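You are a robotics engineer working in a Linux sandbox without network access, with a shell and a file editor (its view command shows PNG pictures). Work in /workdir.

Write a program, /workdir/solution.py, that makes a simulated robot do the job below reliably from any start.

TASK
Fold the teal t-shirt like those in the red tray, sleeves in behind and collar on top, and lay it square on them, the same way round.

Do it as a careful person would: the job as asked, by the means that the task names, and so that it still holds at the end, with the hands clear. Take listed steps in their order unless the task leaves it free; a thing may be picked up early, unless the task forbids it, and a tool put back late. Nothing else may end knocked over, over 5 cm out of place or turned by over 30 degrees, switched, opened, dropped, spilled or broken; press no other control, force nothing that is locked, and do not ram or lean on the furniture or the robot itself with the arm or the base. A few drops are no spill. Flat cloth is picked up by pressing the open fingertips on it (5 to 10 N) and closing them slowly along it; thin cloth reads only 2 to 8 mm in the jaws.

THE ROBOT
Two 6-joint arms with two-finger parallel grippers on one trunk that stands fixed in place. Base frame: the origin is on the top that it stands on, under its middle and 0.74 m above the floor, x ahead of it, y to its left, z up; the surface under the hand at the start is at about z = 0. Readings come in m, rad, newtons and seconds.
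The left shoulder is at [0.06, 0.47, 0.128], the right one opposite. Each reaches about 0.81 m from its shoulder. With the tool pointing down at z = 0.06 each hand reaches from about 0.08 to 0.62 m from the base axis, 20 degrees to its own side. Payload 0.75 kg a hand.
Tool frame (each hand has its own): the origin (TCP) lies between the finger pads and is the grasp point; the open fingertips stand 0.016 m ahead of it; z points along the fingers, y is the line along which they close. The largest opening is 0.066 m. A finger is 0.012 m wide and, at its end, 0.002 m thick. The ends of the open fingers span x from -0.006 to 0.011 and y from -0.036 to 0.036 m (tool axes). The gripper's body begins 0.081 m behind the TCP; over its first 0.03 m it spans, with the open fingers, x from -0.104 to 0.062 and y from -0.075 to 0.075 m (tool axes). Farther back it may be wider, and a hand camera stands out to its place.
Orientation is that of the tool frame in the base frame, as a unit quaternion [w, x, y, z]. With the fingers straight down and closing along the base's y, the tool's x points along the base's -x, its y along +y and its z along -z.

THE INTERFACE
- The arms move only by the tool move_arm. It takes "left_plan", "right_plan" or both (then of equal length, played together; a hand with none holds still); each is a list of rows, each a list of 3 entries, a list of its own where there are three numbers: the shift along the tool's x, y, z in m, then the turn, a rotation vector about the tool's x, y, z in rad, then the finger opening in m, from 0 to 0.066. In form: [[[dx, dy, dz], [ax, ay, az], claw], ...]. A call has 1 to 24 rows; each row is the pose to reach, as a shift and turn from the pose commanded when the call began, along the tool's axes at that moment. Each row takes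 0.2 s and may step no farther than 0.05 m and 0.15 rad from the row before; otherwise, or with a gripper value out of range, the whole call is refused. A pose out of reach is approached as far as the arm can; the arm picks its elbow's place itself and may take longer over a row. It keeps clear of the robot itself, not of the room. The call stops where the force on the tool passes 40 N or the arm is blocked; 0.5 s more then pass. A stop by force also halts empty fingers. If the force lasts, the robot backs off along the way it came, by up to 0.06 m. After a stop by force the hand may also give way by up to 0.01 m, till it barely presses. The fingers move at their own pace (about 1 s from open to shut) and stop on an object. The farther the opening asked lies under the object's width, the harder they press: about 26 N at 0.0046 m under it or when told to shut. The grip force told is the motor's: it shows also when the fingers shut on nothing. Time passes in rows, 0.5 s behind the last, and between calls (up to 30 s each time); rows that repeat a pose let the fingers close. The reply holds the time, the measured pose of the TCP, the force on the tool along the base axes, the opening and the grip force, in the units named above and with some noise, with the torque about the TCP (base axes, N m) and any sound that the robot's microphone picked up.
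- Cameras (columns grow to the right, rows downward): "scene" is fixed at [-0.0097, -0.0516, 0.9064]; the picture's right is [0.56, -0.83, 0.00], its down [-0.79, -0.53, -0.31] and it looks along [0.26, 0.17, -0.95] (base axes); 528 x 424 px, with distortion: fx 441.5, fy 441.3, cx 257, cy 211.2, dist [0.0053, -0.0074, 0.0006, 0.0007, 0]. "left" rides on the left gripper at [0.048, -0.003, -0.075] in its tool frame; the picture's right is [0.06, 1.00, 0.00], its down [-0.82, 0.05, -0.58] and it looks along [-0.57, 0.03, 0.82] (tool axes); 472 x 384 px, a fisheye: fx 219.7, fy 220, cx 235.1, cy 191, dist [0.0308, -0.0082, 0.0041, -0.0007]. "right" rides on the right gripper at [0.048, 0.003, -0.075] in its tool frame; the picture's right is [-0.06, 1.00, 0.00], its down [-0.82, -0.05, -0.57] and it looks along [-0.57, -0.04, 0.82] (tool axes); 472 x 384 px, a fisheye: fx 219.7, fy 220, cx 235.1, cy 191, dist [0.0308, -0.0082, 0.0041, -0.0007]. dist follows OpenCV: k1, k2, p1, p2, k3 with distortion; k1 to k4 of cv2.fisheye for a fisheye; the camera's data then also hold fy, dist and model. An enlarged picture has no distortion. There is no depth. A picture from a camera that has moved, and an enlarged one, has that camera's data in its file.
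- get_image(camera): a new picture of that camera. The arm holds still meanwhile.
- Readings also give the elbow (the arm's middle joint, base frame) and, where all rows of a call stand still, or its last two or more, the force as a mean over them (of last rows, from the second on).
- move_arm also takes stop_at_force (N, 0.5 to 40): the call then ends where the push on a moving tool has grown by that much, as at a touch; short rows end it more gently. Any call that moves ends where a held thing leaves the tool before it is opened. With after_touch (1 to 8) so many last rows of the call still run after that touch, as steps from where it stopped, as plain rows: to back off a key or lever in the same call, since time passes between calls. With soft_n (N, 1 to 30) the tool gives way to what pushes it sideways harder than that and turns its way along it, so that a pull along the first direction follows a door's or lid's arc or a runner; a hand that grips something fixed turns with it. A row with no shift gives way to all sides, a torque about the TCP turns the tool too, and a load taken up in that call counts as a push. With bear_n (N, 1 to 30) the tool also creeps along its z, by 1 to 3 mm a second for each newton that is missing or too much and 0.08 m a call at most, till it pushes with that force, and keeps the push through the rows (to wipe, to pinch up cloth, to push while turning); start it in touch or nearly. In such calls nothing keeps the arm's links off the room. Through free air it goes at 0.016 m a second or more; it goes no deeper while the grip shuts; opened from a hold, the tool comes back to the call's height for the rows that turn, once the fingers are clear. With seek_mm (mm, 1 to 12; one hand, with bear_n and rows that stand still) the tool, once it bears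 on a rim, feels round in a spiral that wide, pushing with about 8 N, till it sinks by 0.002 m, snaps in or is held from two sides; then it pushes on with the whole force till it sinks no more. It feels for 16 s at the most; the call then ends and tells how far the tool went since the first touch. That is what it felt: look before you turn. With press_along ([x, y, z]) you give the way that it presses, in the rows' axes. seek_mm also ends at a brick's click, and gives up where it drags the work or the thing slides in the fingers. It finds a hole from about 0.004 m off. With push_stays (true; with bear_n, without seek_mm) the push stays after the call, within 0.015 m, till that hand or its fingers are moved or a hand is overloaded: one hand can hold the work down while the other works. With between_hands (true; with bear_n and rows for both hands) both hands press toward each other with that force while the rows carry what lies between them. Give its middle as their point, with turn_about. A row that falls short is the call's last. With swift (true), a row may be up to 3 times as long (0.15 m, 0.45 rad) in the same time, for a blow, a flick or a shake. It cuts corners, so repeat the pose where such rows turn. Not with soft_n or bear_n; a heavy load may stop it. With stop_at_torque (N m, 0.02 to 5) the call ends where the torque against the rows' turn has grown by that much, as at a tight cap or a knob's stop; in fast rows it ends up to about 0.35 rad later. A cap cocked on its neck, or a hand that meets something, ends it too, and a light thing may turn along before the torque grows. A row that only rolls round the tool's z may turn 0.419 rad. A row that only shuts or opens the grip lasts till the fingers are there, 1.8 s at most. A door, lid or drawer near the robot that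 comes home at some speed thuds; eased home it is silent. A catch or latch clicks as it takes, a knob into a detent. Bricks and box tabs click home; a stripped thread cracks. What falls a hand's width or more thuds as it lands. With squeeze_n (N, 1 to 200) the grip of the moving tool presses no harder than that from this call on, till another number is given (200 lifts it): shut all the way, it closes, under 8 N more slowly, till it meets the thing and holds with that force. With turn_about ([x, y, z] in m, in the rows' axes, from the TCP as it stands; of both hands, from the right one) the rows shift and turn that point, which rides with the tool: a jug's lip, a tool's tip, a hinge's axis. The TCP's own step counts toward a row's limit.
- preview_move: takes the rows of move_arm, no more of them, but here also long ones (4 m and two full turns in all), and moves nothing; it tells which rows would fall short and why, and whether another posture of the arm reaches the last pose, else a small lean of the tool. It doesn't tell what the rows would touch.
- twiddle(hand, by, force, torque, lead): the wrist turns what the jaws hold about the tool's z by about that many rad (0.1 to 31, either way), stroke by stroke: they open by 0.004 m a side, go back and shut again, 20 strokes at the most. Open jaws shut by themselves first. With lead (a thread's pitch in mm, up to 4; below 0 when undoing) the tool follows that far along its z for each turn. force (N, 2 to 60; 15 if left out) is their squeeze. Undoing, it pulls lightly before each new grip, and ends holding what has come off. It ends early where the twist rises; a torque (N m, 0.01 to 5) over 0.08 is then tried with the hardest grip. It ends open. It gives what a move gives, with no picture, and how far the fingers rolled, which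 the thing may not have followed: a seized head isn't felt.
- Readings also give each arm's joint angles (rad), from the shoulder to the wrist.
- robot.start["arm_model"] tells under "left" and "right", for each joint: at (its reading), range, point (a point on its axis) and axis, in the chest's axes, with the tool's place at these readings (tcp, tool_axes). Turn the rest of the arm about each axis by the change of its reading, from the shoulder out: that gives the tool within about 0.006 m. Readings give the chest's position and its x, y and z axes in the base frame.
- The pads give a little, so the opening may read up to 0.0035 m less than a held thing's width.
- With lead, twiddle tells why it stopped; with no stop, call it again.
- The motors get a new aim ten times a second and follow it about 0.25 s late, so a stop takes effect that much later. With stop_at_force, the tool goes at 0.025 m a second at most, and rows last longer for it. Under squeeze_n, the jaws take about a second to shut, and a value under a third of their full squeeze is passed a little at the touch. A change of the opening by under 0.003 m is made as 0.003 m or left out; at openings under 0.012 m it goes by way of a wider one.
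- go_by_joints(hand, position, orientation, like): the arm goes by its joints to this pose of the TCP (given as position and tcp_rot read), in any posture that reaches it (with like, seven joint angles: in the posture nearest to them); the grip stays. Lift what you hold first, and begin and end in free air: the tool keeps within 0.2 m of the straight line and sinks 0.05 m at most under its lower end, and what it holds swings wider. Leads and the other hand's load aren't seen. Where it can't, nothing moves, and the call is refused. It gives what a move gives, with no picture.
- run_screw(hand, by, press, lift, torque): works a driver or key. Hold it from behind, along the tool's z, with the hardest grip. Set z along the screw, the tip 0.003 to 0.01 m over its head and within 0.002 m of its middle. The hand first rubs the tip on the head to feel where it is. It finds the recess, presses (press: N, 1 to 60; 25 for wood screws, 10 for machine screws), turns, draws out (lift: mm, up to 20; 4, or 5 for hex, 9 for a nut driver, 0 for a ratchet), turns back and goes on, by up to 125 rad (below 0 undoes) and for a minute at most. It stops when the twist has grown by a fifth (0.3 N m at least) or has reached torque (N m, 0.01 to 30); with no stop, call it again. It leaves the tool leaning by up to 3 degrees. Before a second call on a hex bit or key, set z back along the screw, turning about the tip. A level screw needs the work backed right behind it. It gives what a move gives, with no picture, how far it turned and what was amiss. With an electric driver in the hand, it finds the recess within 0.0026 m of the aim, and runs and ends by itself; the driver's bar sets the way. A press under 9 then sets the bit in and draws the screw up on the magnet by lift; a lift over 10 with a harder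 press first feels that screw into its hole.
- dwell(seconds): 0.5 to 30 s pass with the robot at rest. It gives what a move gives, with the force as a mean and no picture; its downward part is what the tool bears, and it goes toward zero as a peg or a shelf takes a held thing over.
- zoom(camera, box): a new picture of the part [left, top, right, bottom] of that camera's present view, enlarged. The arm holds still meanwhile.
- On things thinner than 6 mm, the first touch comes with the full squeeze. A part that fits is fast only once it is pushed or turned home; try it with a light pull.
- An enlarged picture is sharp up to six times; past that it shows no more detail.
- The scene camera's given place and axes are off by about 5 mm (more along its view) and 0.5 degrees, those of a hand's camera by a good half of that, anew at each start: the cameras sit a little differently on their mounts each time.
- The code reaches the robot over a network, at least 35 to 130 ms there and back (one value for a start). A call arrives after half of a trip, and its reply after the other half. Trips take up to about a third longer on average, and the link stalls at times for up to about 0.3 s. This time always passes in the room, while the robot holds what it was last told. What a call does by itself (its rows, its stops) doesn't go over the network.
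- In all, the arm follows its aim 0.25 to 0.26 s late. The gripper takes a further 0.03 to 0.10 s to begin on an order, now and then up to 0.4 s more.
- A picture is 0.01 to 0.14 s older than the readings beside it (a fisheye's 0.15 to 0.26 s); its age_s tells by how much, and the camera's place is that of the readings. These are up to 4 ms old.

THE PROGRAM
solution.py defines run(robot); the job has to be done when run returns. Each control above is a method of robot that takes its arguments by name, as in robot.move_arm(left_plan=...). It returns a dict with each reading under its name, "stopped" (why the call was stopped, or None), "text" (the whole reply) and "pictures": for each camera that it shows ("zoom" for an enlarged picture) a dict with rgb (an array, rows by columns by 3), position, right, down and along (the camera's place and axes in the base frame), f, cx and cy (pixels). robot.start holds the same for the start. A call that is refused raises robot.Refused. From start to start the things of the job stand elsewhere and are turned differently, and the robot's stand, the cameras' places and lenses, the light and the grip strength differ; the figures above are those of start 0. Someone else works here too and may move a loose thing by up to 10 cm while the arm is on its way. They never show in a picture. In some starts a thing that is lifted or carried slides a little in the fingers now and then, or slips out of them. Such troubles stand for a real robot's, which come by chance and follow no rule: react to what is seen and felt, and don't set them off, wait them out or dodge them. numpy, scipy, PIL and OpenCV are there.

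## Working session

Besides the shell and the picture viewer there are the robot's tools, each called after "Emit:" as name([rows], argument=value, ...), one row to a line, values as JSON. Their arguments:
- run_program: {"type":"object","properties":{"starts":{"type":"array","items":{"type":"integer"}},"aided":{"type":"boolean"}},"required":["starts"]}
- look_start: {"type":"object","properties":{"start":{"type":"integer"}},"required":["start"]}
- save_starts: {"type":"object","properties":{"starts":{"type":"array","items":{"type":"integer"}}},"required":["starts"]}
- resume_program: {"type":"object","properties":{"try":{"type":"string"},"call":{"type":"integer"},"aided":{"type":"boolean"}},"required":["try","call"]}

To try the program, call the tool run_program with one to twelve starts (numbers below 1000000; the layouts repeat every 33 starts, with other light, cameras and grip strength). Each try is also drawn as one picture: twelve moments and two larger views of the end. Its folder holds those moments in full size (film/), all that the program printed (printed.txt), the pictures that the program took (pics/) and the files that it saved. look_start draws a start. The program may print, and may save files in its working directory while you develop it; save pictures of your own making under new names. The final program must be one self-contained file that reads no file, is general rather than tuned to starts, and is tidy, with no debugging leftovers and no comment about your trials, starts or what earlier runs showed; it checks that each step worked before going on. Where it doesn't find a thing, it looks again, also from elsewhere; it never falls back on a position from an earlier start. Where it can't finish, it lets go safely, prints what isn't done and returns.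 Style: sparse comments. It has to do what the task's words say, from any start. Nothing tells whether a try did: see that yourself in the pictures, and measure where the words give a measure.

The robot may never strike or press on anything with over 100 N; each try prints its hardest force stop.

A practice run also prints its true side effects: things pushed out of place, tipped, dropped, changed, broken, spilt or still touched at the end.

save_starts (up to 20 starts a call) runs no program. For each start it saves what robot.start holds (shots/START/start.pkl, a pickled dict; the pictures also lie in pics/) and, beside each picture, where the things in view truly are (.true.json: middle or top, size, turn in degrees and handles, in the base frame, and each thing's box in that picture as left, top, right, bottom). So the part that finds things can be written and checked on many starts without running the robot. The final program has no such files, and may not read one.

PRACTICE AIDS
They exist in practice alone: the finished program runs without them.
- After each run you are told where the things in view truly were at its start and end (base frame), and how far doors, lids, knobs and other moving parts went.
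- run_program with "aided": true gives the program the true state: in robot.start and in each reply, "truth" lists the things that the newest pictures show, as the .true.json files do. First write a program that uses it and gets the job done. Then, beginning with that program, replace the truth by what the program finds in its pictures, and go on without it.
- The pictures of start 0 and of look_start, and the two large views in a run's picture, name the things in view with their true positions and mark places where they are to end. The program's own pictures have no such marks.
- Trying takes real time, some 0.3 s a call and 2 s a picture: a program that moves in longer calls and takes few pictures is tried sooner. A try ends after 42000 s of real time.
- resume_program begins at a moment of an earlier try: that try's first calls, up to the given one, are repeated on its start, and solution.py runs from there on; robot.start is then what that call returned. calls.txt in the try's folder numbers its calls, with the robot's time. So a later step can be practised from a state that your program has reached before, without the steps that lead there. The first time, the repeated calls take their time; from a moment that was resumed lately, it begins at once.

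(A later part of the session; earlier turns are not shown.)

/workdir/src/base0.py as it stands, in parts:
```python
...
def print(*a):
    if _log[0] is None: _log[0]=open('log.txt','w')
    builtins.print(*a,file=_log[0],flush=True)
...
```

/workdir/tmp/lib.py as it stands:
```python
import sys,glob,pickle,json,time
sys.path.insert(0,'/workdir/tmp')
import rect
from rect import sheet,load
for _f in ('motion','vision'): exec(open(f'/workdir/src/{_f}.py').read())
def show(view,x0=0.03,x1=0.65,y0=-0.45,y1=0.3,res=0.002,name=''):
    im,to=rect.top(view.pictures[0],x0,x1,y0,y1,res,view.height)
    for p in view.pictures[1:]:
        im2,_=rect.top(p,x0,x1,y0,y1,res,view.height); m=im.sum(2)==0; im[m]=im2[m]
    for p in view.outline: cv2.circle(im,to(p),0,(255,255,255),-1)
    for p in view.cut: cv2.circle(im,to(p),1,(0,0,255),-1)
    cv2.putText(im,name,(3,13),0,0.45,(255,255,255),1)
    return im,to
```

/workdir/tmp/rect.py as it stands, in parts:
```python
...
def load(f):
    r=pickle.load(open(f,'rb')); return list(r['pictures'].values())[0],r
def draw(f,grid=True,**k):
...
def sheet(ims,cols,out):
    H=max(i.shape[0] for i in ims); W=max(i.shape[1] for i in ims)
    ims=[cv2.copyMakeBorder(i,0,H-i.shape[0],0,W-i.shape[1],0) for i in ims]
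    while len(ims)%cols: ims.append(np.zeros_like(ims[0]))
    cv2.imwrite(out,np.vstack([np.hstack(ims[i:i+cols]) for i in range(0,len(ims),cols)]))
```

```bash
cd /workdir; cat > tmp/sh.py <<'E'
import sys; sys.path.insert(0,'/workdir/tmp')
from rect import *
# usage: sh.py rundirglob pattern cols res [y0 y1]
run=sys.argv[1]; pat=sys.argv[2]; cols=int(sys.argv[3]); res=float(sys.argv[4]) if len(sys.argv)>4 else 0.002
k=dict(y0=float(sys.argv[5]),y1=float(sys.argv[6])) if len(sys.argv)>5 else {}
ims=[]
for r in run.split(','):
  for d in sorted(glob.glob(f'/workdir/runs/{r}'),key=lambda d:int(d.split('start')[-1])):
    fs=sorted(set(f for p in pat.split(',') for f in glob.glob(f'{d}/r*_{p}.pkl')))
    ims+=[draw(f,res=res,**k) for f in fs]
sheet(ims,cols,'/workdir/tmp/v.png'); print(len(ims))
E
rm -f tmp/v.png; python3 tmp/sh.py '011_start9,011_start17,011_start23' 'V[sfbe]*' 7 0.0024; cut -c1-200 runs/011_start9/log.txt | grep -v "pic\|LOOK"
```

```text
20
S2 hem2 hang
  mv1 t=2.2 w=8 n=8  | l [0.25, 0.479, 0.199] e[0, -1, -1] r1 F[3, 0, 0] g66.0/0 | r [0.251, -0.519, 0.199] e[1, 1, -1] r1 F[3, -2, 1] g66.0/0
  mv3 t=6.4 w=27 n=17  | l [0.223, 0.08, 0.053] e[2, -2, 6] r1 F[0, -1, 2] g40.0/0 | r [0.334, -0.084, 0.053] e[2, 0, 7] r0 F[0, -1, 2] g40.0/0
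  aim left [0.222 0.084] [-0.016  0.004] 0.96
  aim right [ 0.333 -0.085] [-0.016  0.002] 0.9
  mv6 t=7.8 w=75 n=3  | l [0.207, 0.086, 0.02] e[3, -4, 8] r1 F[0, 0, 7] g40.0/0 | r [0.318, -0.082, 0.022] e[4, 3, 10] r1 F[0, -1, 13] g40.3/0
  mv9 t=11.5 w=245 n=1  | l [0.203, 0.084, 0.019] e[-1, -6, 7] r1 F[0, -2, 7] g4.0/18 | r [0.316, -0.082, 0.022] e[3, 3, 10] r1 F[-1, -1, 10] g3.4/13
  mv10 t=15.9 w=433 n=19  | l [0.243, 0.052, 0.337] e[0, -2, -9] r2 F[0, -2, -1] g3.7/16 | r [0.244, -0.19, 0.341] e[0, 1, -5] r1 F[0, 0, -2] g3.1/17
  mv11 t=16.7 w=466 n=1  | l [0.242, 0.058, 0.341] e[-1, -5, -5] r1 F[3, -8, 3] g3.7/17 | r [0.244, -0.196, 0.343] e[0, 4, -3] r0 F[4, 4, 3] g3.1/17
  gap 0.26044126786209193 0.00937426291657073
  mv12 t=17.5 w=496 n=1  | l [0.244, 0.068, 0.341] e[1, -4, -5] r0 F[4, -6, 5] g3.7/16 | r [0.244, -0.208, 0.344] e[0, 2, -2] r0 F[3, 4, 3] g3.1/17
  gap 0.28044126786209195 0.006580331216642199
  mv13 t=18.3 w=535 n=1  | l [0.244, 0.077, 0.341] e[1, -5, -5] r0 F[4, -7, 3] g3.7/16 | r [0.244, -0.217, 0.344] e[0, 3, -3] r0 F[2, 4, 2] g3.1/17
  gap 0.30044126786209197 0.008049312761257255
  mv14 t=19.1 w=566 n=1  | l [0.243, 0.088, 0.342] e[0, -4, -4] r1 F[2, -7, 5] g3.7/16 | r [0.243, -0.228, 0.344] e[-1, 2, -2] r0 F[2, 4, 4] g3.1/17
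  gap 0.320441267862092 0.006098812318836744
  mv15 t=19.9 w=597 n=1  | l [0.244, 0.098, 0.342] e[0, -4, -4] r0 F[3, -7, 4] g3.7/16 | r [0.244, -0.238, 0.344] e[0, 3, -2] r0 F[2, 3, 4] g3.1/18
  gap 0.340441267862092 0.006745294450200889
  mv16 t=20.6 w=624 n=1  | l [0.243, 0.108, 0.343] e[0, -3, -3] r0 F[4, -6, 5] g3.7/16 | r [0.243, -0.248, 0.344] e[-1, 2, -2] r0 F[3, 4, 4] g3.1/18
  gap 0.360441267862092 0.005147773051575544
  mv17 t=21.4 w=651 n=1  | l [0.243, 0.118, 0.343] e[-1, -4, -3] r0 F[3, -6, 4] g3.7/16 | r [0.243, -0.258, 0.344] e[-1, 2, -2] r0 F[2, 4, 2] g3.1/17
  gap 0.38044126786209204 0.005795122599450642
  mv18 t=22.4 w=709 n=1  | l [0.244, 0.127, 0.343] e[0, -4, -3] r0 F[3, -6, 4] g3.7/17 | r [0.244, -0.269, 0.345] e[0, 2, -1] r0 F[3, 4, 4] g3.1/17
  gap 0.40044126786209205 0.005843747042307612
  mv19 t=23.2 w=757 n=1  | l [0.244, 0.136, 0.343] e[0, -5, -3] r0 F[2, -6, 3] g3.7/17 | r [0.244, -0.278, 0.345] e[1, 2, -1] r0 F[2, 4, 2] g3.1/18
  gap 0.42044126786209207 0.007091487423038945
  mv20 t=24.0 w=809 n=1  | l [0.243, 0.146, 0.343] e[-1, -5, -3] r1 F[4, -6, 4] g3.7/17 | r [0.244, -0.288, 0.345] e[0, 2, -1] r0 F[3, 4, 3] g3.1/17
  gap 0.4404412678620921 0.006442243310477935
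  mv21 t=24.8 w=848 n=1  | l [0.243, 0.156, 0.343] e[-1, -5, -3] r0 F[2, -7, 3] g3.7/17 | r [0.244, -0.297, 0.345] e[0, 3, -1] r0 F[2, 6, 3] g3.1/18
  gap 0.4604412678620921 0.008196747826301254
  mv22 t=27.9 w=1033 n=11  | l [0.461, 0.148, 0.033] e[-3, 0, 3] r0 F[-4, 2, 0] g3.7/16 | r [0.46, -0.286, 0.032] e[-4, 2, 2] r1 F[-2, -2, 0] g3.1/17
  mv23 t=29.9 w=1127 n=1  | l [0.462, 0.146, 0.032] e[-2, -1, 2] r0 F[2, -3, 1] g39.7/0 | r [0.462, -0.286, 0.031] e[-2, 2, 1] r1 F[-3, -1, 0] g40.0/0
  mv24 t=32.7 w=1187 n=11  | l [0.252, 0.479, 0.198] e[2, -1, -2] r1 F[3, -1, 1] g39.7/0 | r [0.252, -0.519, 0.198] e[2, 1, -2] r1 F[4, 0, 1] g40.0/0
  mv26 t=35.1 w=1196 n=8  | l [0.454, 0.232, 0.302] e[-2, 2, 2] r0 F[-5, 3, -5] g49.6/0
hem 0.9502183
  mv28 t=37.6 w=1211 n=8  | l [0.281, 0.085, 0.049] e[3, -2, 7] r0 F[-1, 0, 1] g25.7/0 | r [0.271, -0.228, 0.047] e[1, 1, 5] r1 F[0, 0, 2] g25.1/0
  aim left [0.273 0.087] [-0.018 -0.002] 0.95
  aim right [ 0.266 -0.228] [-0.026  0.012] 0.93
  mv31 t=39.2 w=1261 n=4  | l [0.26, 0.084, 0.02] e[4, -3, 9] r1 F[0, 1, 9] g25.4/0 | r [0.246, -0.216, 0.021] e[5, 3, 10] r1 F[-2, -2, 15] g24.5/0
  mv34 t=41.6 w=1353 n=1  | l [0.259, 0.082, 0.02] e[3, -6, 9] r2 F[1, -2, 12] g1.9/20 | r [0.245, -0.213, 0.02] e[3, 7, 9] r2 F[-2, 0, 13] g2.5/14
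  mv35 t=47.2 w=1527 n=24  | l [0.41, 0.076, 0.246] e[-1, -1, 4] r0 F[-1, 1, -1] g1.5/19 | r [0.414, -0.216, 0.237] e[1, 0, -6] r1 F[6, 4, 2] g2.2/13
  mv36 t=49.5 w=1589 n=8  | l [0.123, 0.074, 0.022] e[1, 0, -2] r1 F[2, -6, -1] g1.5/18 | r [0.125, -0.214, 0.024] e[3, 0, 0] r0 F[1, 4, 0] g2.2/14
  mv37 t=51.1 w=1636 n=1  | l [0.123, 0.075, 0.021] e[1, 1, -3] r1 F[0, -1, 0] g24.5/0 | r [0.125, -0.215, 0.024] e[3, -1, 0] r0 F[0, 3, -2] g24.2/0
  mv38 t=54.1 w=1668 n=12  | l [0.246, 0.48, 0.196] e[-4, 1, -4] r1 F[-2, 0, -2] g24.5/0 | r [0.248, -0.519, 0.195] e[-2, 1, -5] r1 F[-3, 0, -3] g24.2/0
hem 0.93548185
  frame [ 0.142 -0.068] 0.763317725448195 edges [[ 0.154  0.161  0.187  0.207  0.   ]
 [-0.163 -0.158 -0.156 -0.181  0.   ]]
  mv40 t=57.1 w=1682 n=11  | l [0.162, 0.08, 0.049] e[1, -2, 7] r1 F[1, 0, 2] g24.5/0
  aim left [0.157 0.082] [-0.02  -0.002] 0.93
  mv42 t=58.6 w=1701 n=3  | l [0.142, 0.08, 0.02] e[3, -4, 9] r1 F[0, 1, 10] g24.2/0
  mv44 t=60.7 w=1772 n=1  | l [0.142, 0.078, 0.02] e[2, -6, 10] r2 F[0, 1, 10] g2.5/29
  flap 1 {'left': 'hem'} {'left': (array([0.157, 0.082]), array([ 0.156, -0.01 ]))} {'left': array([-0.019, -0.004])}
  mv45 t=62.1 w=1822 n=4  | l [0.145, -0.013, 0.032] e[4, 1, 2] r0 F[0, 6, 1] g2.5/17
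  mv46 t=63.5 w=1855 n=1  | l [0.145, -0.014, 0.032] e[4, 0, 2] r1 F[0, -1, 0] g19.5/0
  mv47 t=66.9 w=1913 n=14  | l [0.247, 0.478, 0.197] e[-3, -2, -3] r1 F[-1, 0, -3] g19.5/0
  frame [ 0.14 -0.07] -1.1578526406096508 edges [[ 0.116  0.125  0.187  0.184  0.   ]
 [-0.163 -0.154 -0.146 -0.174  0.   ]]
  mv49 t=69.8 w=1926 n=11  | l [0.454, 0.099, 0.049] e[1, -1, 7] r0 F[1, 0, 1] g25.4/0
  aim left [0.449 0.1  ] [-0.016 -0.01 ] 0.96
  mv51 t=71.1 w=1945 n=3  | l [0.435, 0.09, 0.019] e[2, -3, 8] r1 F[1, 0, 4] g25.4/0
  mv53 t=73.0 w=1996 n=1  | l [0.435, 0.088, 0.019] e[1, -4, 8] r1 F[1, -1, 7] g2.2/17
  flap 1 {'left': 'sleeve'} {'left': (array([0.449, 0.1  ]), array([ 0.446, -0.039]))} {'left': array([-0.018, -0.011])}
  mv54 t=75.0 w=2057 n=6  | l [0.429, -0.046, 0.032] e[0, 0, 2] r1 F[-4, 6, 0] g2.2/17
  mv55 t=76.6 w=2100 n=1  | l [0.429, -0.046, 0.032] e[0, 0, 2] r1 F[-3, 3, -1] g20.1/0
  mv56 t=80.2 w=2133 n=15  | l [0.251, 0.478, 0.198] e[1, -2, -2] r1 F[4, 1, 2] g20.1/0
  frame [ 0.141 -0.073] -0.3442127262853383 edges [[ 0.119  0.108  0.098  0.091  0.001]
 [-0.162 -0.151 -0.145 -0.173 -0.013]]
  mv58 t=82.5 w=2141 n=8  | r [0.158, -0.229, 0.047] e[3, 2, 5] r1 F[0, 0, 1] g24.2/0
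  aim right [ 0.151 -0.231] [-0.032  0.004] 0.97
  mv60 t=84.6 w=2169 n=4  | r [0.125, -0.226, 0.02] e[4, 5, 9] r2 F[-1, -4, 22] g26.0/0
  mv62 t=87.2 w=2241 n=1  | r [0.124, -0.222, 0.02] e[4, 8, 9] r2 F[-1, -1, 18] g3.7/16
  flap -1 {'right': 'hem'} {'right': (array([ 0.151, -0.231]), array([ 0.155, -0.132]))} {'right': array([-0.031,  0.009])}
  mv63 t=88.8 w=2283 n=5  | r [0.132, -0.128, 0.031] e[3, -5, 1] r1 F[0, -5, 2] g3.4/16
  mv64 t=89.8 w=2307 n=1  | r [0.13, -0.126, 0.031] e[2, -3, 1] r1 F[1, -3, 1] g20.5/0
  mv65 t=92.8 w=2339 n=12  | r [0.247, -0.519, 0.196] e[-3, 1, -4] r1 F[-3, 1, -2] g20.5/0
  frame [ 0.141 -0.073] -0.18705582533023693 edges [[ 0.118  0.107  0.097  0.09   0.   ]
 [-0.1   -0.111 -0.122 -0.169  0.   ]]
  mv67 t=95.3 w=2349 n=9  | r [0.45, -0.235, 0.049] e[0, 2, 7] r1 F[1, -1, 2] g26.4/0
  aim right [ 0.446 -0.237] [-0.012  0.014] 0.96
  mv69 t=96.6 w=2365 n=3  | r [0.437, -0.224, 0.02] e[2, 2, 9] r1 F[-1, 1, 10] g26.4/0
  mv71 t=99.2 w=2425 n=1  | r [0.436, -0.222, 0.019] e[2, 4, 8] r1 F[-2, 0, 7] g2.2/17
  flap -1 {'right': 'sleeve'} {'right': (array([ 0.446, -0.237]), array([ 0.446, -0.124]))} {'right': array([-0.013,  0.015])}
  mv72 t=100.8 w=2468 n=5  | r [0.435, -0.11, 0.032] e[-2, 0, 2] r1 F[-5, -5, 1] g2.2/17
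  mv73 t=101.8 w=2490 n=1  | r [0.436, -0.109, 0.033] e[-1, 0, 3] r0 F[-3, -2, 1] g20.1/0
  mv74 t=104.8 w=2528 n=12  | r [0.252, -0.52, 0.199] e[2, 0, -1] r1 F[4, -1, 1] g20.1/0
  frame [ 0.141 -0.073] -0.14690502861861596 edges [[ 0.118  0.107  0.097  0.09  -0.   ]
 [-0.1   -0.109 -0.106 -0.097 -0.   ]]
strip [ 0.324 -0.07 ] 0.5071953074606391 0.2071576524542943 0.36320843044101336
  mv76 t=108.4 w=2572 n=13  | l [0.144, 0.01, 0.051] e[1, -2, 5] r1 F[0, 0, 2] g32.2/0 | r [0.145, -0.154, 0.05] e[2, 2, 5] r1 F[-1, 0, 2] g32.2/0
  aim left [0.143 0.007] [-0.016  0.008] 0.98
  aim right [ 0.143 -0.151] [-0.014 -0.004] 0.97
  mv79 t=109.8 w=2624 n=3  | l [0.13, 0.018, 0.023] e[4, -7, 12] r2 F[2, 2, 9] g32.2/0 | r [0.133, -0.154, 0.026] e[6, 10, 16] r4 F[-2, -7, 18] g32.2/0
  mv82 t=112.4 w=2926 n=1  | l [0.134, 0.017, 0.023] e[8, -7, 13] r2 F[2, 1, 9] g4.3/31 | r [0.14, -0.153, 0.027] e[12, 11, 17] r4 F[1, -2, 15] g4.3/17
   TEXT  , 0.145, -2.011] right_elbow: [0.0717, -0.436, 0.4319] left joints allow a turn about the tool's z of: [2.443, -3.665] right joints allow a turn about the tool's z of: [5.061, -1.047] chest p
  mv83 t=115.6 w=3145 n=11  | l [0.381, 0.02, 0.042] e[-1, 0, 4] r0 F[-4, 3, 2] g4.7/15 | r [0.389, -0.15, 0.041] e[-2, 1, 4] r0 F[-3, -2, 2] g2.8/17
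time_s: 115.6
left_position: [0.3811, 0.0198, 0.0417]
left_tcp_rot: [0.209, 0.672, 0.679, -0.209]
left_force: [-3.7, 3.1, 1.9]
left_wrist_torque: [0.1, 0.09, -0.07]
left_grip_width: 0.0047
left_grip_force: 15.2
left_joint angles: [0.812, 0.539, 0.0, 1.55, 0.644, 0.7, -1.178]
left_elbow: [0.2011, 0.3
  mv84 t=117.0 w=3194 n=1  | l [0.381, 0.019, 0.042] e[-1, 0, 4] r0 F[2, -1, 0] g21.4/0 | r [0.39, -0.151, 0.041] e[0, 0, 3] r1 F[-2, -1, 3] g21.7/0
  mv85 t=120.4 w=3235 n=14  | l [0.249, 0.48, 0.197] e[-1, 0, -3] r1 F[2, 0, -1] g21.4/0 | r [0.248, -0.519, 0.194] e[-2, 1, -6] r1 F[1, 0, -2] g21.7/0
bundle [ 0.377 -0.063] 0.09477552671648216 0.21473640370314276 0.2141879212879774
  mv87 t=123.8 w=3251 n=13  | l [0.274, -0.065, 0.052] e[0, 2, 2] r1 F[-3, 8, -1] g44.6/0
  aim left [ 0.273 -0.063] [-0.012  0.026] 0.96
  mv89 t=125.2 w=3290 n=4  | l [0.263, -0.04, 0.02] e[4, -2, 8] r1 F[0, -1, 10] g44.3/0
  mv91 t=128.4 w=3435 n=1  | l [0.266, -0.04, 0.021] e[6, -3, 10] r1 F[2, -2, 6] g3.4/33
  mv92 t=130.8 w=3531 n=9  | l [0.411, -0.058, 0.323] e[4, -3, -19] r3 F[2, -3, -1] g3.7/17
  mv94 t=133.8 w=3620 n=12  | l [0.293, 0.307, 0.276] e[-2, 2, 4] r1 F[0, 0, 2] g3.7/17
  mv96 t=136.3 w=3700 n=9  | l [0.454, 0.316, 0.077] e[-5, -1, 1] r1 F[-4, 2, 0] g3.7/17
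  mv97 t=137.9 w=3745 n=1  | l [0.455, 0.316, 0.077] e[-4, -1, 1] r1 F[0, 0, 0] g34.7/0
  mv98 t=138.9 w=3770 n=2  | l [0.457, 0.316, 0.15] e[-2, -1, -10] r1 F[1, 0, -3] g34.7/0
  mv99 t=140.9 w=3781 n=7  | l [0.348, 0.318, 0.293] e[1, 1, -7] r1 F[2, 1, -2] g49.6/0
  mv101 t=142.6 w=3789 n=5  | l [0.25, 0.478, 0.199] e[0, -2, -1] r1 F[2, 0, 1] g49.6/0
  mv103 t=144.3 w=3795 n=5  | l [0.334, 0.331, 0.3] e[-3, 2, 0] r1 F[-3, 1, -3] g49.6/0
```

View /workdir/tmp/v.png

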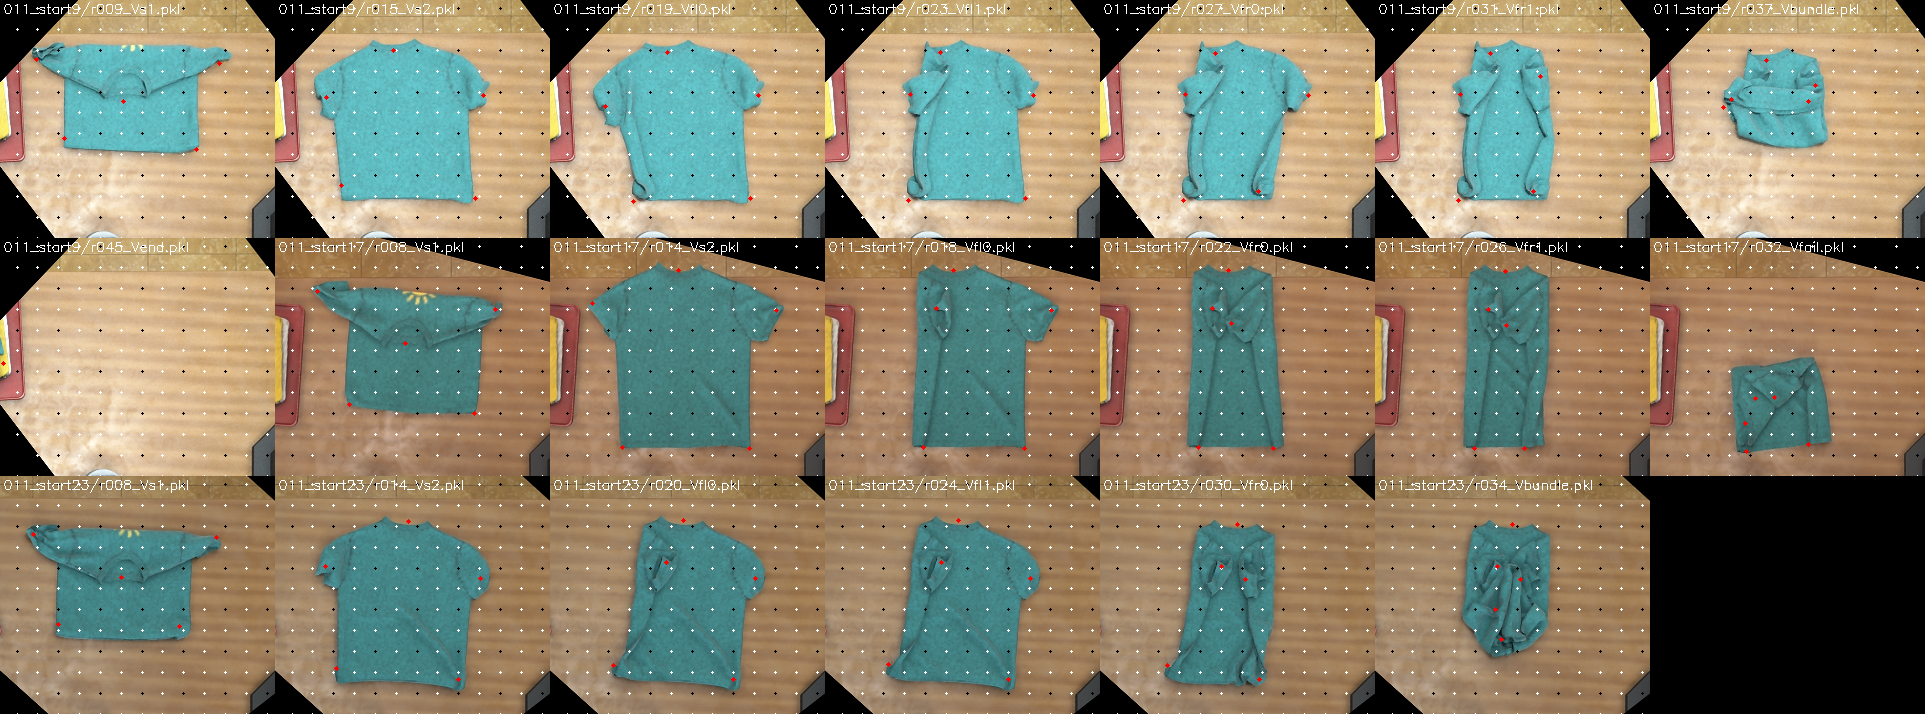

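```bash
cd /workdir && rm -f tmp/v.png; python3 tmp/sh.py '011_start4,011_start28,011_start29' 'V[sfbe]*' 7 0.0024; for s in 17 4 28 29; do echo "== $s"; grep -v "pic\|LOOK" runs/011_start$s/log.txt | grep -B7 "SETB" | cut -c1-190 ; grep "gap " runs/011_start$s/log.txt | tail -2; done; grep "frame\|^ \[" runs/011_start17/log.txt
```

```text
11
== 17
  mv49 t=67.2 w=1931 n=8  | r [0.431, -0.302, 0.047] e[-1, 2, 5] r1 F[1, 0, 2] g24.1/0
  aim right [ 0.428 -0.304] [-0.008  0.   ] 0.91
  mv51 t=69.2 w=1967 n=3  | r [0.423, -0.305, 0.017] e[2, 2, 6] r1 F[-2, -2, 9] g27.0/0
  mv52 t=70.0 w=1988 n=1  | r [0.423, -0.305, 0.017] e[2, 2, 10] r1 F[-2, -3, 14] g26.9/0
  mv54 t=72.1 w=2056 n=1  | r [0.423, -0.297, 0.018] e[2, 9, 10] r2 F[-2, 2, 14] g0.9/28
  flap -1 {'right': 'sleeve'} {'right': (array([ 0.428, -0.304]), array([ 0.424, -0.059]))} {'right': array([-0.009,  0.007])}
  mv55 t=74.7 w=2123 n=10  | r [0.419, -0.054, 0.031] e[-1, -2, 1] r0 F[-5, -6, 1] g0.2/28
SETBACK the cloth slipped
--
strip [ 0.329 -0.073] -2.1340571667019366 0.18857898352580485 0.41786737102778126
  mv68 t=94.2 w=2389 n=14  | l [0.537, -0.002, 0.052] e[0, -3, 6] r0 F[0, 0, 2] g26.0/0 | r [0.526, -0.16, 0.055] e[-1, 2, 10] r1 F[2, 0, 2] g25.8/0
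  aim left [ 0.539 -0.004] [0.002 0.008] 0.97
  aim right [ 0.528 -0.157] [-0.006 -0.002] 0.92
  mv71 t=95.6 w=2408 n=3  | l [0.536, 0.004, 0.021] e[-1, -9, 11] r1 F[3, -2, 9] g26.2/1 | r [0.519, -0.163, 0.019] e[1, 4, 9] r1 F[0, 0, 4] g25.8/0
  mv74 t=101.3 w=2560 n=1  | l [0.535, 0.002, 0.021] e[-3, -11, 11] r1 F[1, -2, 7] g2.6/15 | r [0.519, -0.163, 0.018] e[1, 4, 8] r1 F[-1, 0, 4] g0.0/0
  mv75 t=104.8 w=2762 n=14  | l [0.13, 0.017, 0.041] e[6, -1, 4] r1 F[1, -1, 2] g2.4/15 | r [0.118, -0.147, 0.043] e[0, 1, 5] r1 F[2, 0, 1] g0.0/0
SETBACK the cloth slipped time_s: 104.8
  gap 0.4392404577102218 0.012949012604212329
  gap 0.4592404577102218 0.016587658502690172
== 4
 [-0.133 -0.138 -0.122 -0.113 -0.106]]
strip [ 0.317 -0.135] 5.995316308241573 0.19111177726392453 0.4128151279872964
  mv75 t=106.2 w=2505 n=13  | r [0.517, -0.113, 0.051] e[-1, -2, 5] r0 F[-4, -4, 1] g25.8/0
  aim right [ 0.518 -0.114] [ 0.   -0.01] 0.88
  mv77 t=107.5 w=2523 n=3  | r [0.514, -0.121, 0.018] e[-1, 2, 7] r0 F[4, 4, 8] g26.2/1
  mv79 t=113.2 w=2788 n=1  | r [0.514, -0.121, 0.017] e[-1, 2, 6] r0 F[1, 2, 4] g0.0/1
  mv80 t=116.6 w=2857 n=14  | r [0.112, -0.164, 0.045] e[3, 0, 7] r1 F[0, 0, 2] g0.0/0
SETBACK the cloth slipped time_s: 116.6
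  gap 0.442330349738746 0.01430348975439355
  gap 0.46233034973874604 0.017330043633469405
== 28
  mv28 t=39.6 w=1256 n=11  | l [0.243, 0.044, 0.046] e[1, -2, 4] r1 F[0, 0, 2] g25.6/0 | r [0.24, -0.244, 0.048] e[1, 0, 6] r1 F[1, 0, 2] g26.3/0
  aim left [0.238 0.045] [-0.008 -0.006] 0.84
  aim right [ 0.235 -0.245] [ 0.002 -0.016] 0.97
  mv31 t=41.0 w=1278 n=3  | l [0.236, 0.041, 0.019] e[4, -3, 8] r1 F[0, 0, 6] g25.4/0 | r [0.24, -0.26, 0.018] e[2, 4, 7] r1 F[0, 0, 6] g26.1/0
  mv34 t=46.8 w=1460 n=1  | l [0.235, 0.038, 0.019] e[2, -5, 8] r1 F[0, -1, 7] g0.4/2 | r [0.24, -0.257, 0.018] e[3, 7, 7] r2 F[-2, 0, 11] g2.3/17
  mv35 t=52.2 w=1597 n=24  | l [0.413, 0.076, 0.246] e[1, -1, 3] r0 F[-3, 3, -3] g0.0/0 | r [0.416, -0.215, 0.24] e[3, 1, -5] r1 F[6, 4, 3] g2.2/16
  mv36 t=54.5 w=1659 n=8  | l [0.123, 0.074, 0.02] e[1, 0, -4] r1 F[1, -5, -1] g0.0/0 | r [0.125, -0.212, 0.025] e[3, 2, 1] r0 F[1, 4, 0] g2.2/16
SETBACK the cloth slipped time_s: 54.5
  gap 0.44048284478029454 0.012666784534038356
  gap 0.46048284478029455 0.015023240406950689
== 29
  aim left [0.246 0.095] [-0.006 -0.006] 0.88
  aim right [ 0.206 -0.208] [-0.006  0.   ] 0.89
  mv30 t=34.3 w=1068 n=3  | l [0.246, 0.091, 0.017] e[4, -2, 6] r1 F[1, 1, 5] g25.8/0 | r [0.204, -0.209, 0.018] e[2, 2, 7] r1 F[0, 0, 4] g25.2/0
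  mv31 t=35.1 w=1107 n=1  | l [0.246, 0.09, 0.016] e[4, -3, 9] r1 F[-1, 2, 11] g25.6/0
  mv34 t=37.5 w=1209 n=1  | l [0.245, 0.086, 0.016] e[2, -6, 9] r2 F[0, 1, 12] g0.0/19 | r [0.204, -0.209, 0.017] e[2, 3, 6] r1 F[0, -1, 7] g1.8/19
  mv35 t=38.8 w=1249 n=24 stopped in row 4 (left hand): the held thing left the tool; the commanded pose is now the measured one | l [0.273, 0.081, 0.126] e[-156, 3, -139] r18 F[0, -2, -2] g
   TEXT  ool's z of: [4.014, -1.92] right joints allow a turn about the tool's z of: [2.094, -4.014] chest position: [-0.0001, -0.0001, 0.128] chest axes: [[1.0, 0.0, 0.0], [0.0, 1.0, 0.0], 
SETBACK the cloth slipped time_s: 38.8
  gap 0.4428003327707561 0.00668637671750183
  gap 0.4628003327707561 0.00843050644134885
  frame [ 0.119 -0.081] 1.07634801305262 edges [[ 0.154  0.155  0.159  0.195  0.173]
 [-0.157 -0.156 -0.16  -0.23  -0.169]]
  frame [ 0.119 -0.08 ] 0.9265137275627894 edges [[ 0.111  0.108  0.098  0.095  0.095]
 [-0.158 -0.157 -0.161 -0.23  -0.17 ]]
  frame [ 0.12  -0.069] 0.10888383597435668 edges [[ 0.1    0.098  0.092  0.088  0.087]
 [-0.129 -0.124 -0.115 -0.107 -0.104]]
  frame [ 0.119 -0.071] 0.1687141444380442 edges [[ 0.101  0.098  0.092  0.09   0.088]
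 [-0.092 -0.089 -0.102 -0.105 -0.105]]
```

View /workdir/tmp/v.png

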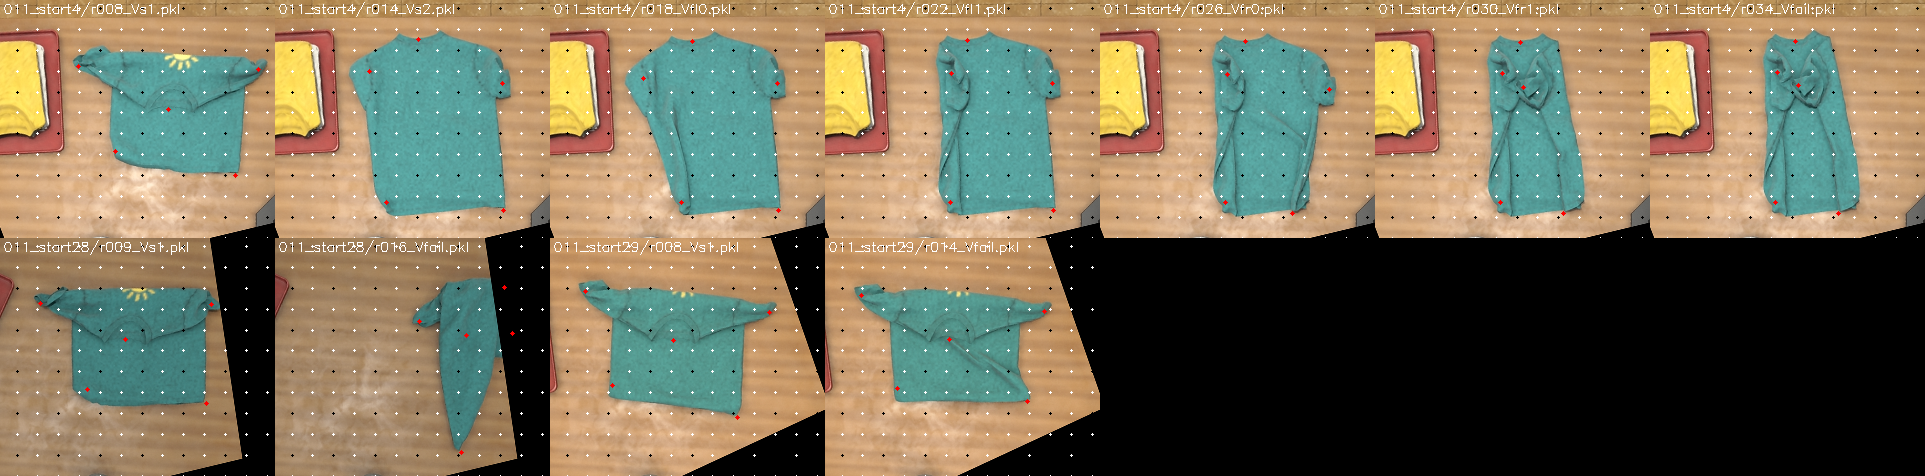

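```bash
cd /workdir && rm -f tmp/v.png; python3 - <<'E'
exec(open('/workdir/tmp/lib.py').read())
ims=[]
for s in (28,29,17,4):
    fs=sorted(glob.glob(f'/workdir/runs/011_start{s}/r*_press.pkl'))
    for f in (fs[2:4] if s in(28,29) else fs[2:] if s==17 else fs[2:4]+fs[-1:]):
        c,r=load(f); h=list(r['pictures'])[0]; im=c['rgb'][40:260,100:370,::-1].copy(); im=cv2.resize(im,None,fx=1.4,fy=1.4)
        cv2.putText(im,f.split('_start')[1][:-10]+' '+h,(3,13),0,0.5,(255,255,255),1); ims.append(im)
sheet(ims,5,'/workdir/tmp/v.png')
E
grep -v "pic\|LOOK" runs/011_start17/log.txt | sed -n '/^hem/,$p' | grep " n=1 " | cut -c1-170
```

```text
  mv31 t=35.5 w=1254 n=1  | r [0.211, -0.236, 0.017] e[5, 5, 10] r2 F[-2, -3, 19] g25.2/0
  mv34 t=38.4 w=1362 n=1  | l [0.226, 0.065, 0.018] e[1, -5, 8] r1 F[1, -3, 10] g2.4/15 | r [0.211, -0.233, 0.017] e[4, 9, 10] r3 F[0, 2, 18] g2.7/15
  mv37 t=47.7 w=1612 n=1  | l [0.122, 0.065, 0.019] e[0, -2, -5] r1 F[0, 1, 0] g24.1/0 | r [0.125, -0.221, 0.026] e[3, 0, 2] r1 F[1, 1, 1] g24.1/0
  mv44 t=57.5 w=1755 n=1  | l [0.422, 0.118, 0.02] e[1, -5, 9] r1 F[2, -2, 8] g3.1/15
  mv46 t=61.3 w=1874 n=1  | l [0.423, -0.05, 0.03] e[1, 3, 1] r1 F[-5, 7, -1] g19.9/0
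  mv52 t=70.0 w=1988 n=1  | r [0.423, -0.305, 0.017] e[2, 2, 10] r1 F[-2, -3, 14] g26.9/0
  mv54 t=72.1 w=2056 n=1  | r [0.423, -0.297, 0.018] e[2, 9, 10] r2 F[-2, 2, 14] g0.9/28
  mv56 t=75.7 w=2142 n=1  | r [0.42, -0.053, 0.03] e[0, -1, 0] r0 F[-3, -4, 0] g24.1/0
  mv63 t=84.8 w=2281 n=1  | r [0.147, -0.191, 0.019] e[1, 8, 8] r2 F[-1, 0, 13] g3.1/16
  mv65 t=87.6 w=2345 n=1  | r [0.142, -0.127, 0.029] e[0, -4, -1] r0 F[0, 1, 1] g19.7/0
  mv74 t=101.3 w=2560 n=1  | l [0.535, 0.002, 0.021] e[-3, -11, 11] r1 F[1, -2, 7] g2.6/15 | r [0.519, -0.163, 0.018] e[1, 4, 8] r1 F[-1, 0, 4] g0.0/0
  mv76 t=106.2 w=2894 n=1  | l [0.13, 0.018, 0.039] e[5, -1, 2] r1 F[0, 0, 1] g40.5/0 | r [0.119, -0.148, 0.041] e[0, 1, 4] r1 F[0, 1, 1] g39.9/0
```

View /workdir/tmp/v.png

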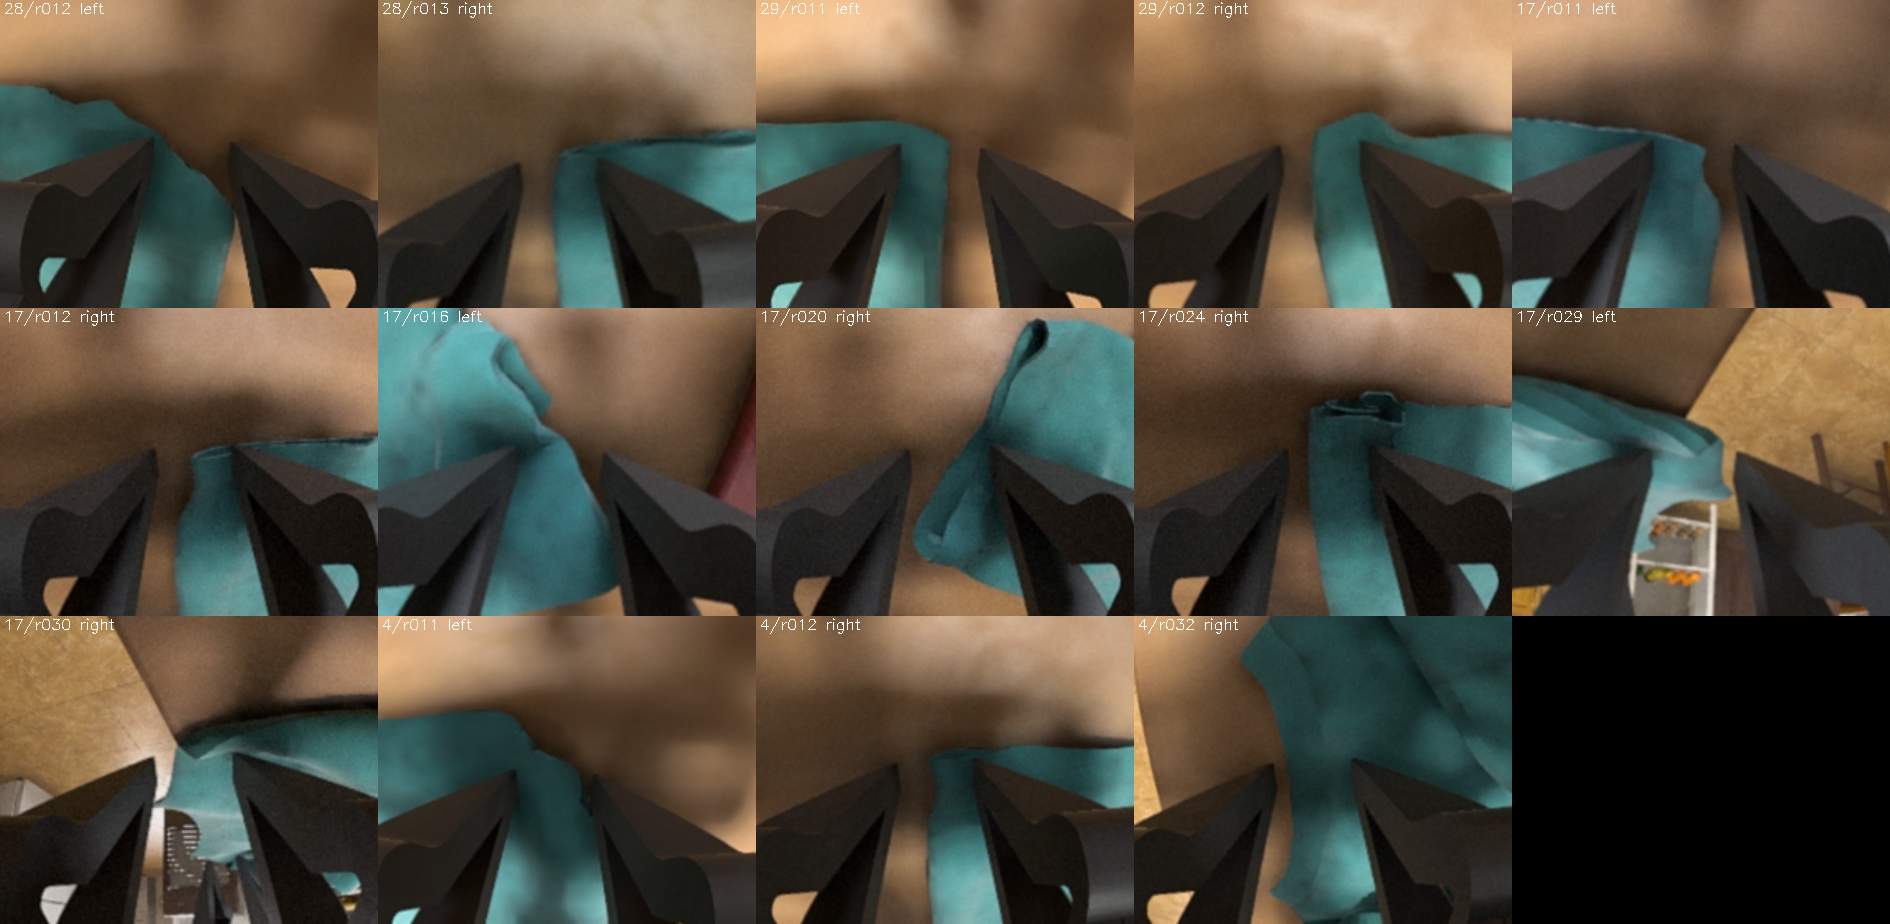

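View /workdir/runs/011_start9/film.png

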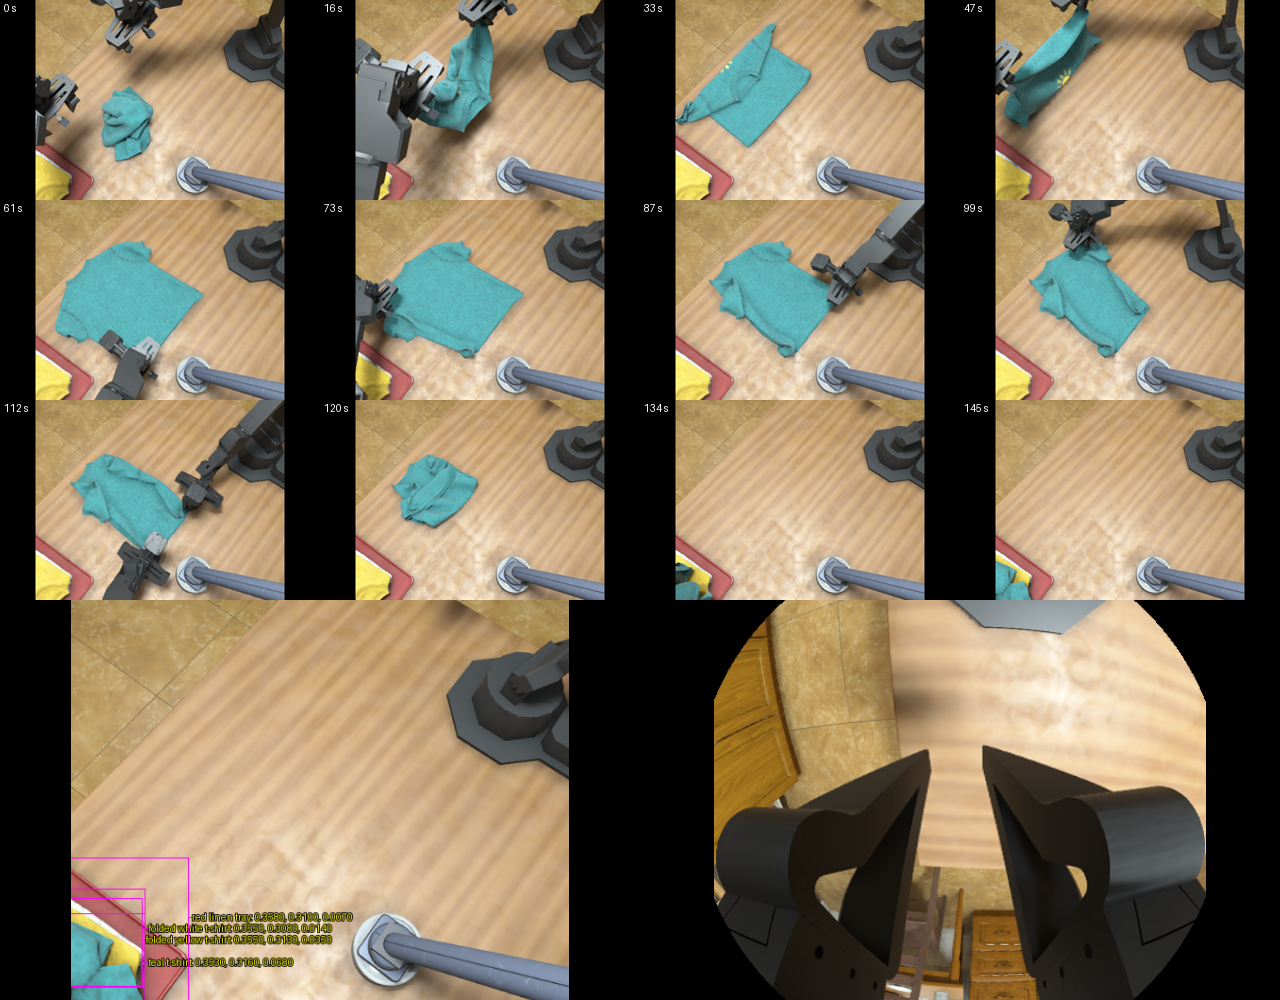

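```bash
cd /workdir && rm -f tmp/v.png; ls runs/011_start9/r04* runs/011_start23/r03*; python3 - <<'E'
exec(open('/workdir/tmp/lib.py').read())
ims=[]
for f in sorted(glob.glob('/workdir/runs/011_start9/r03[6-9]*.pkl')+glob.glob('/workdir/runs/011_start9/r04[0-3]*.pkl')):
    c,r=load(f); im=c['rgb'][:,:,::-1].copy(); cv2.putText(im,f.split('_start')[1],(3,13),0,0.5,(255,255,255),1); ims.append(im)
del ims[1]
c,r=load(glob.glob('/workdir/runs/011_start23/r*air.pkl')[0]); ims.append(c['rgb'][:,:,::-1].copy())
sheet(ims,4,'/workdir/tmp/v.png')
E
```

```text
runs/011_start23/r030_Vfr0.pkl
runs/011_start23/r031_right.pkl
runs/011_start23/r032_press.pkl
runs/011_start23/r033_scene.pkl
runs/011_start23/r034_Vbundle.pkl
runs/011_start23/r035_left.pkl
runs/011_start23/r036_press.pkl
runs/011_start23/r037_air.pkl
runs/011_start9/r040_air.pkl
runs/011_start9/r041_air.pkl
runs/011_start9/r042_left.pkl
runs/011_start9/r043_scene.pkl
runs/011_start9/r044_left.pkl
runs/011_start9/r045_Vend.pkl
```

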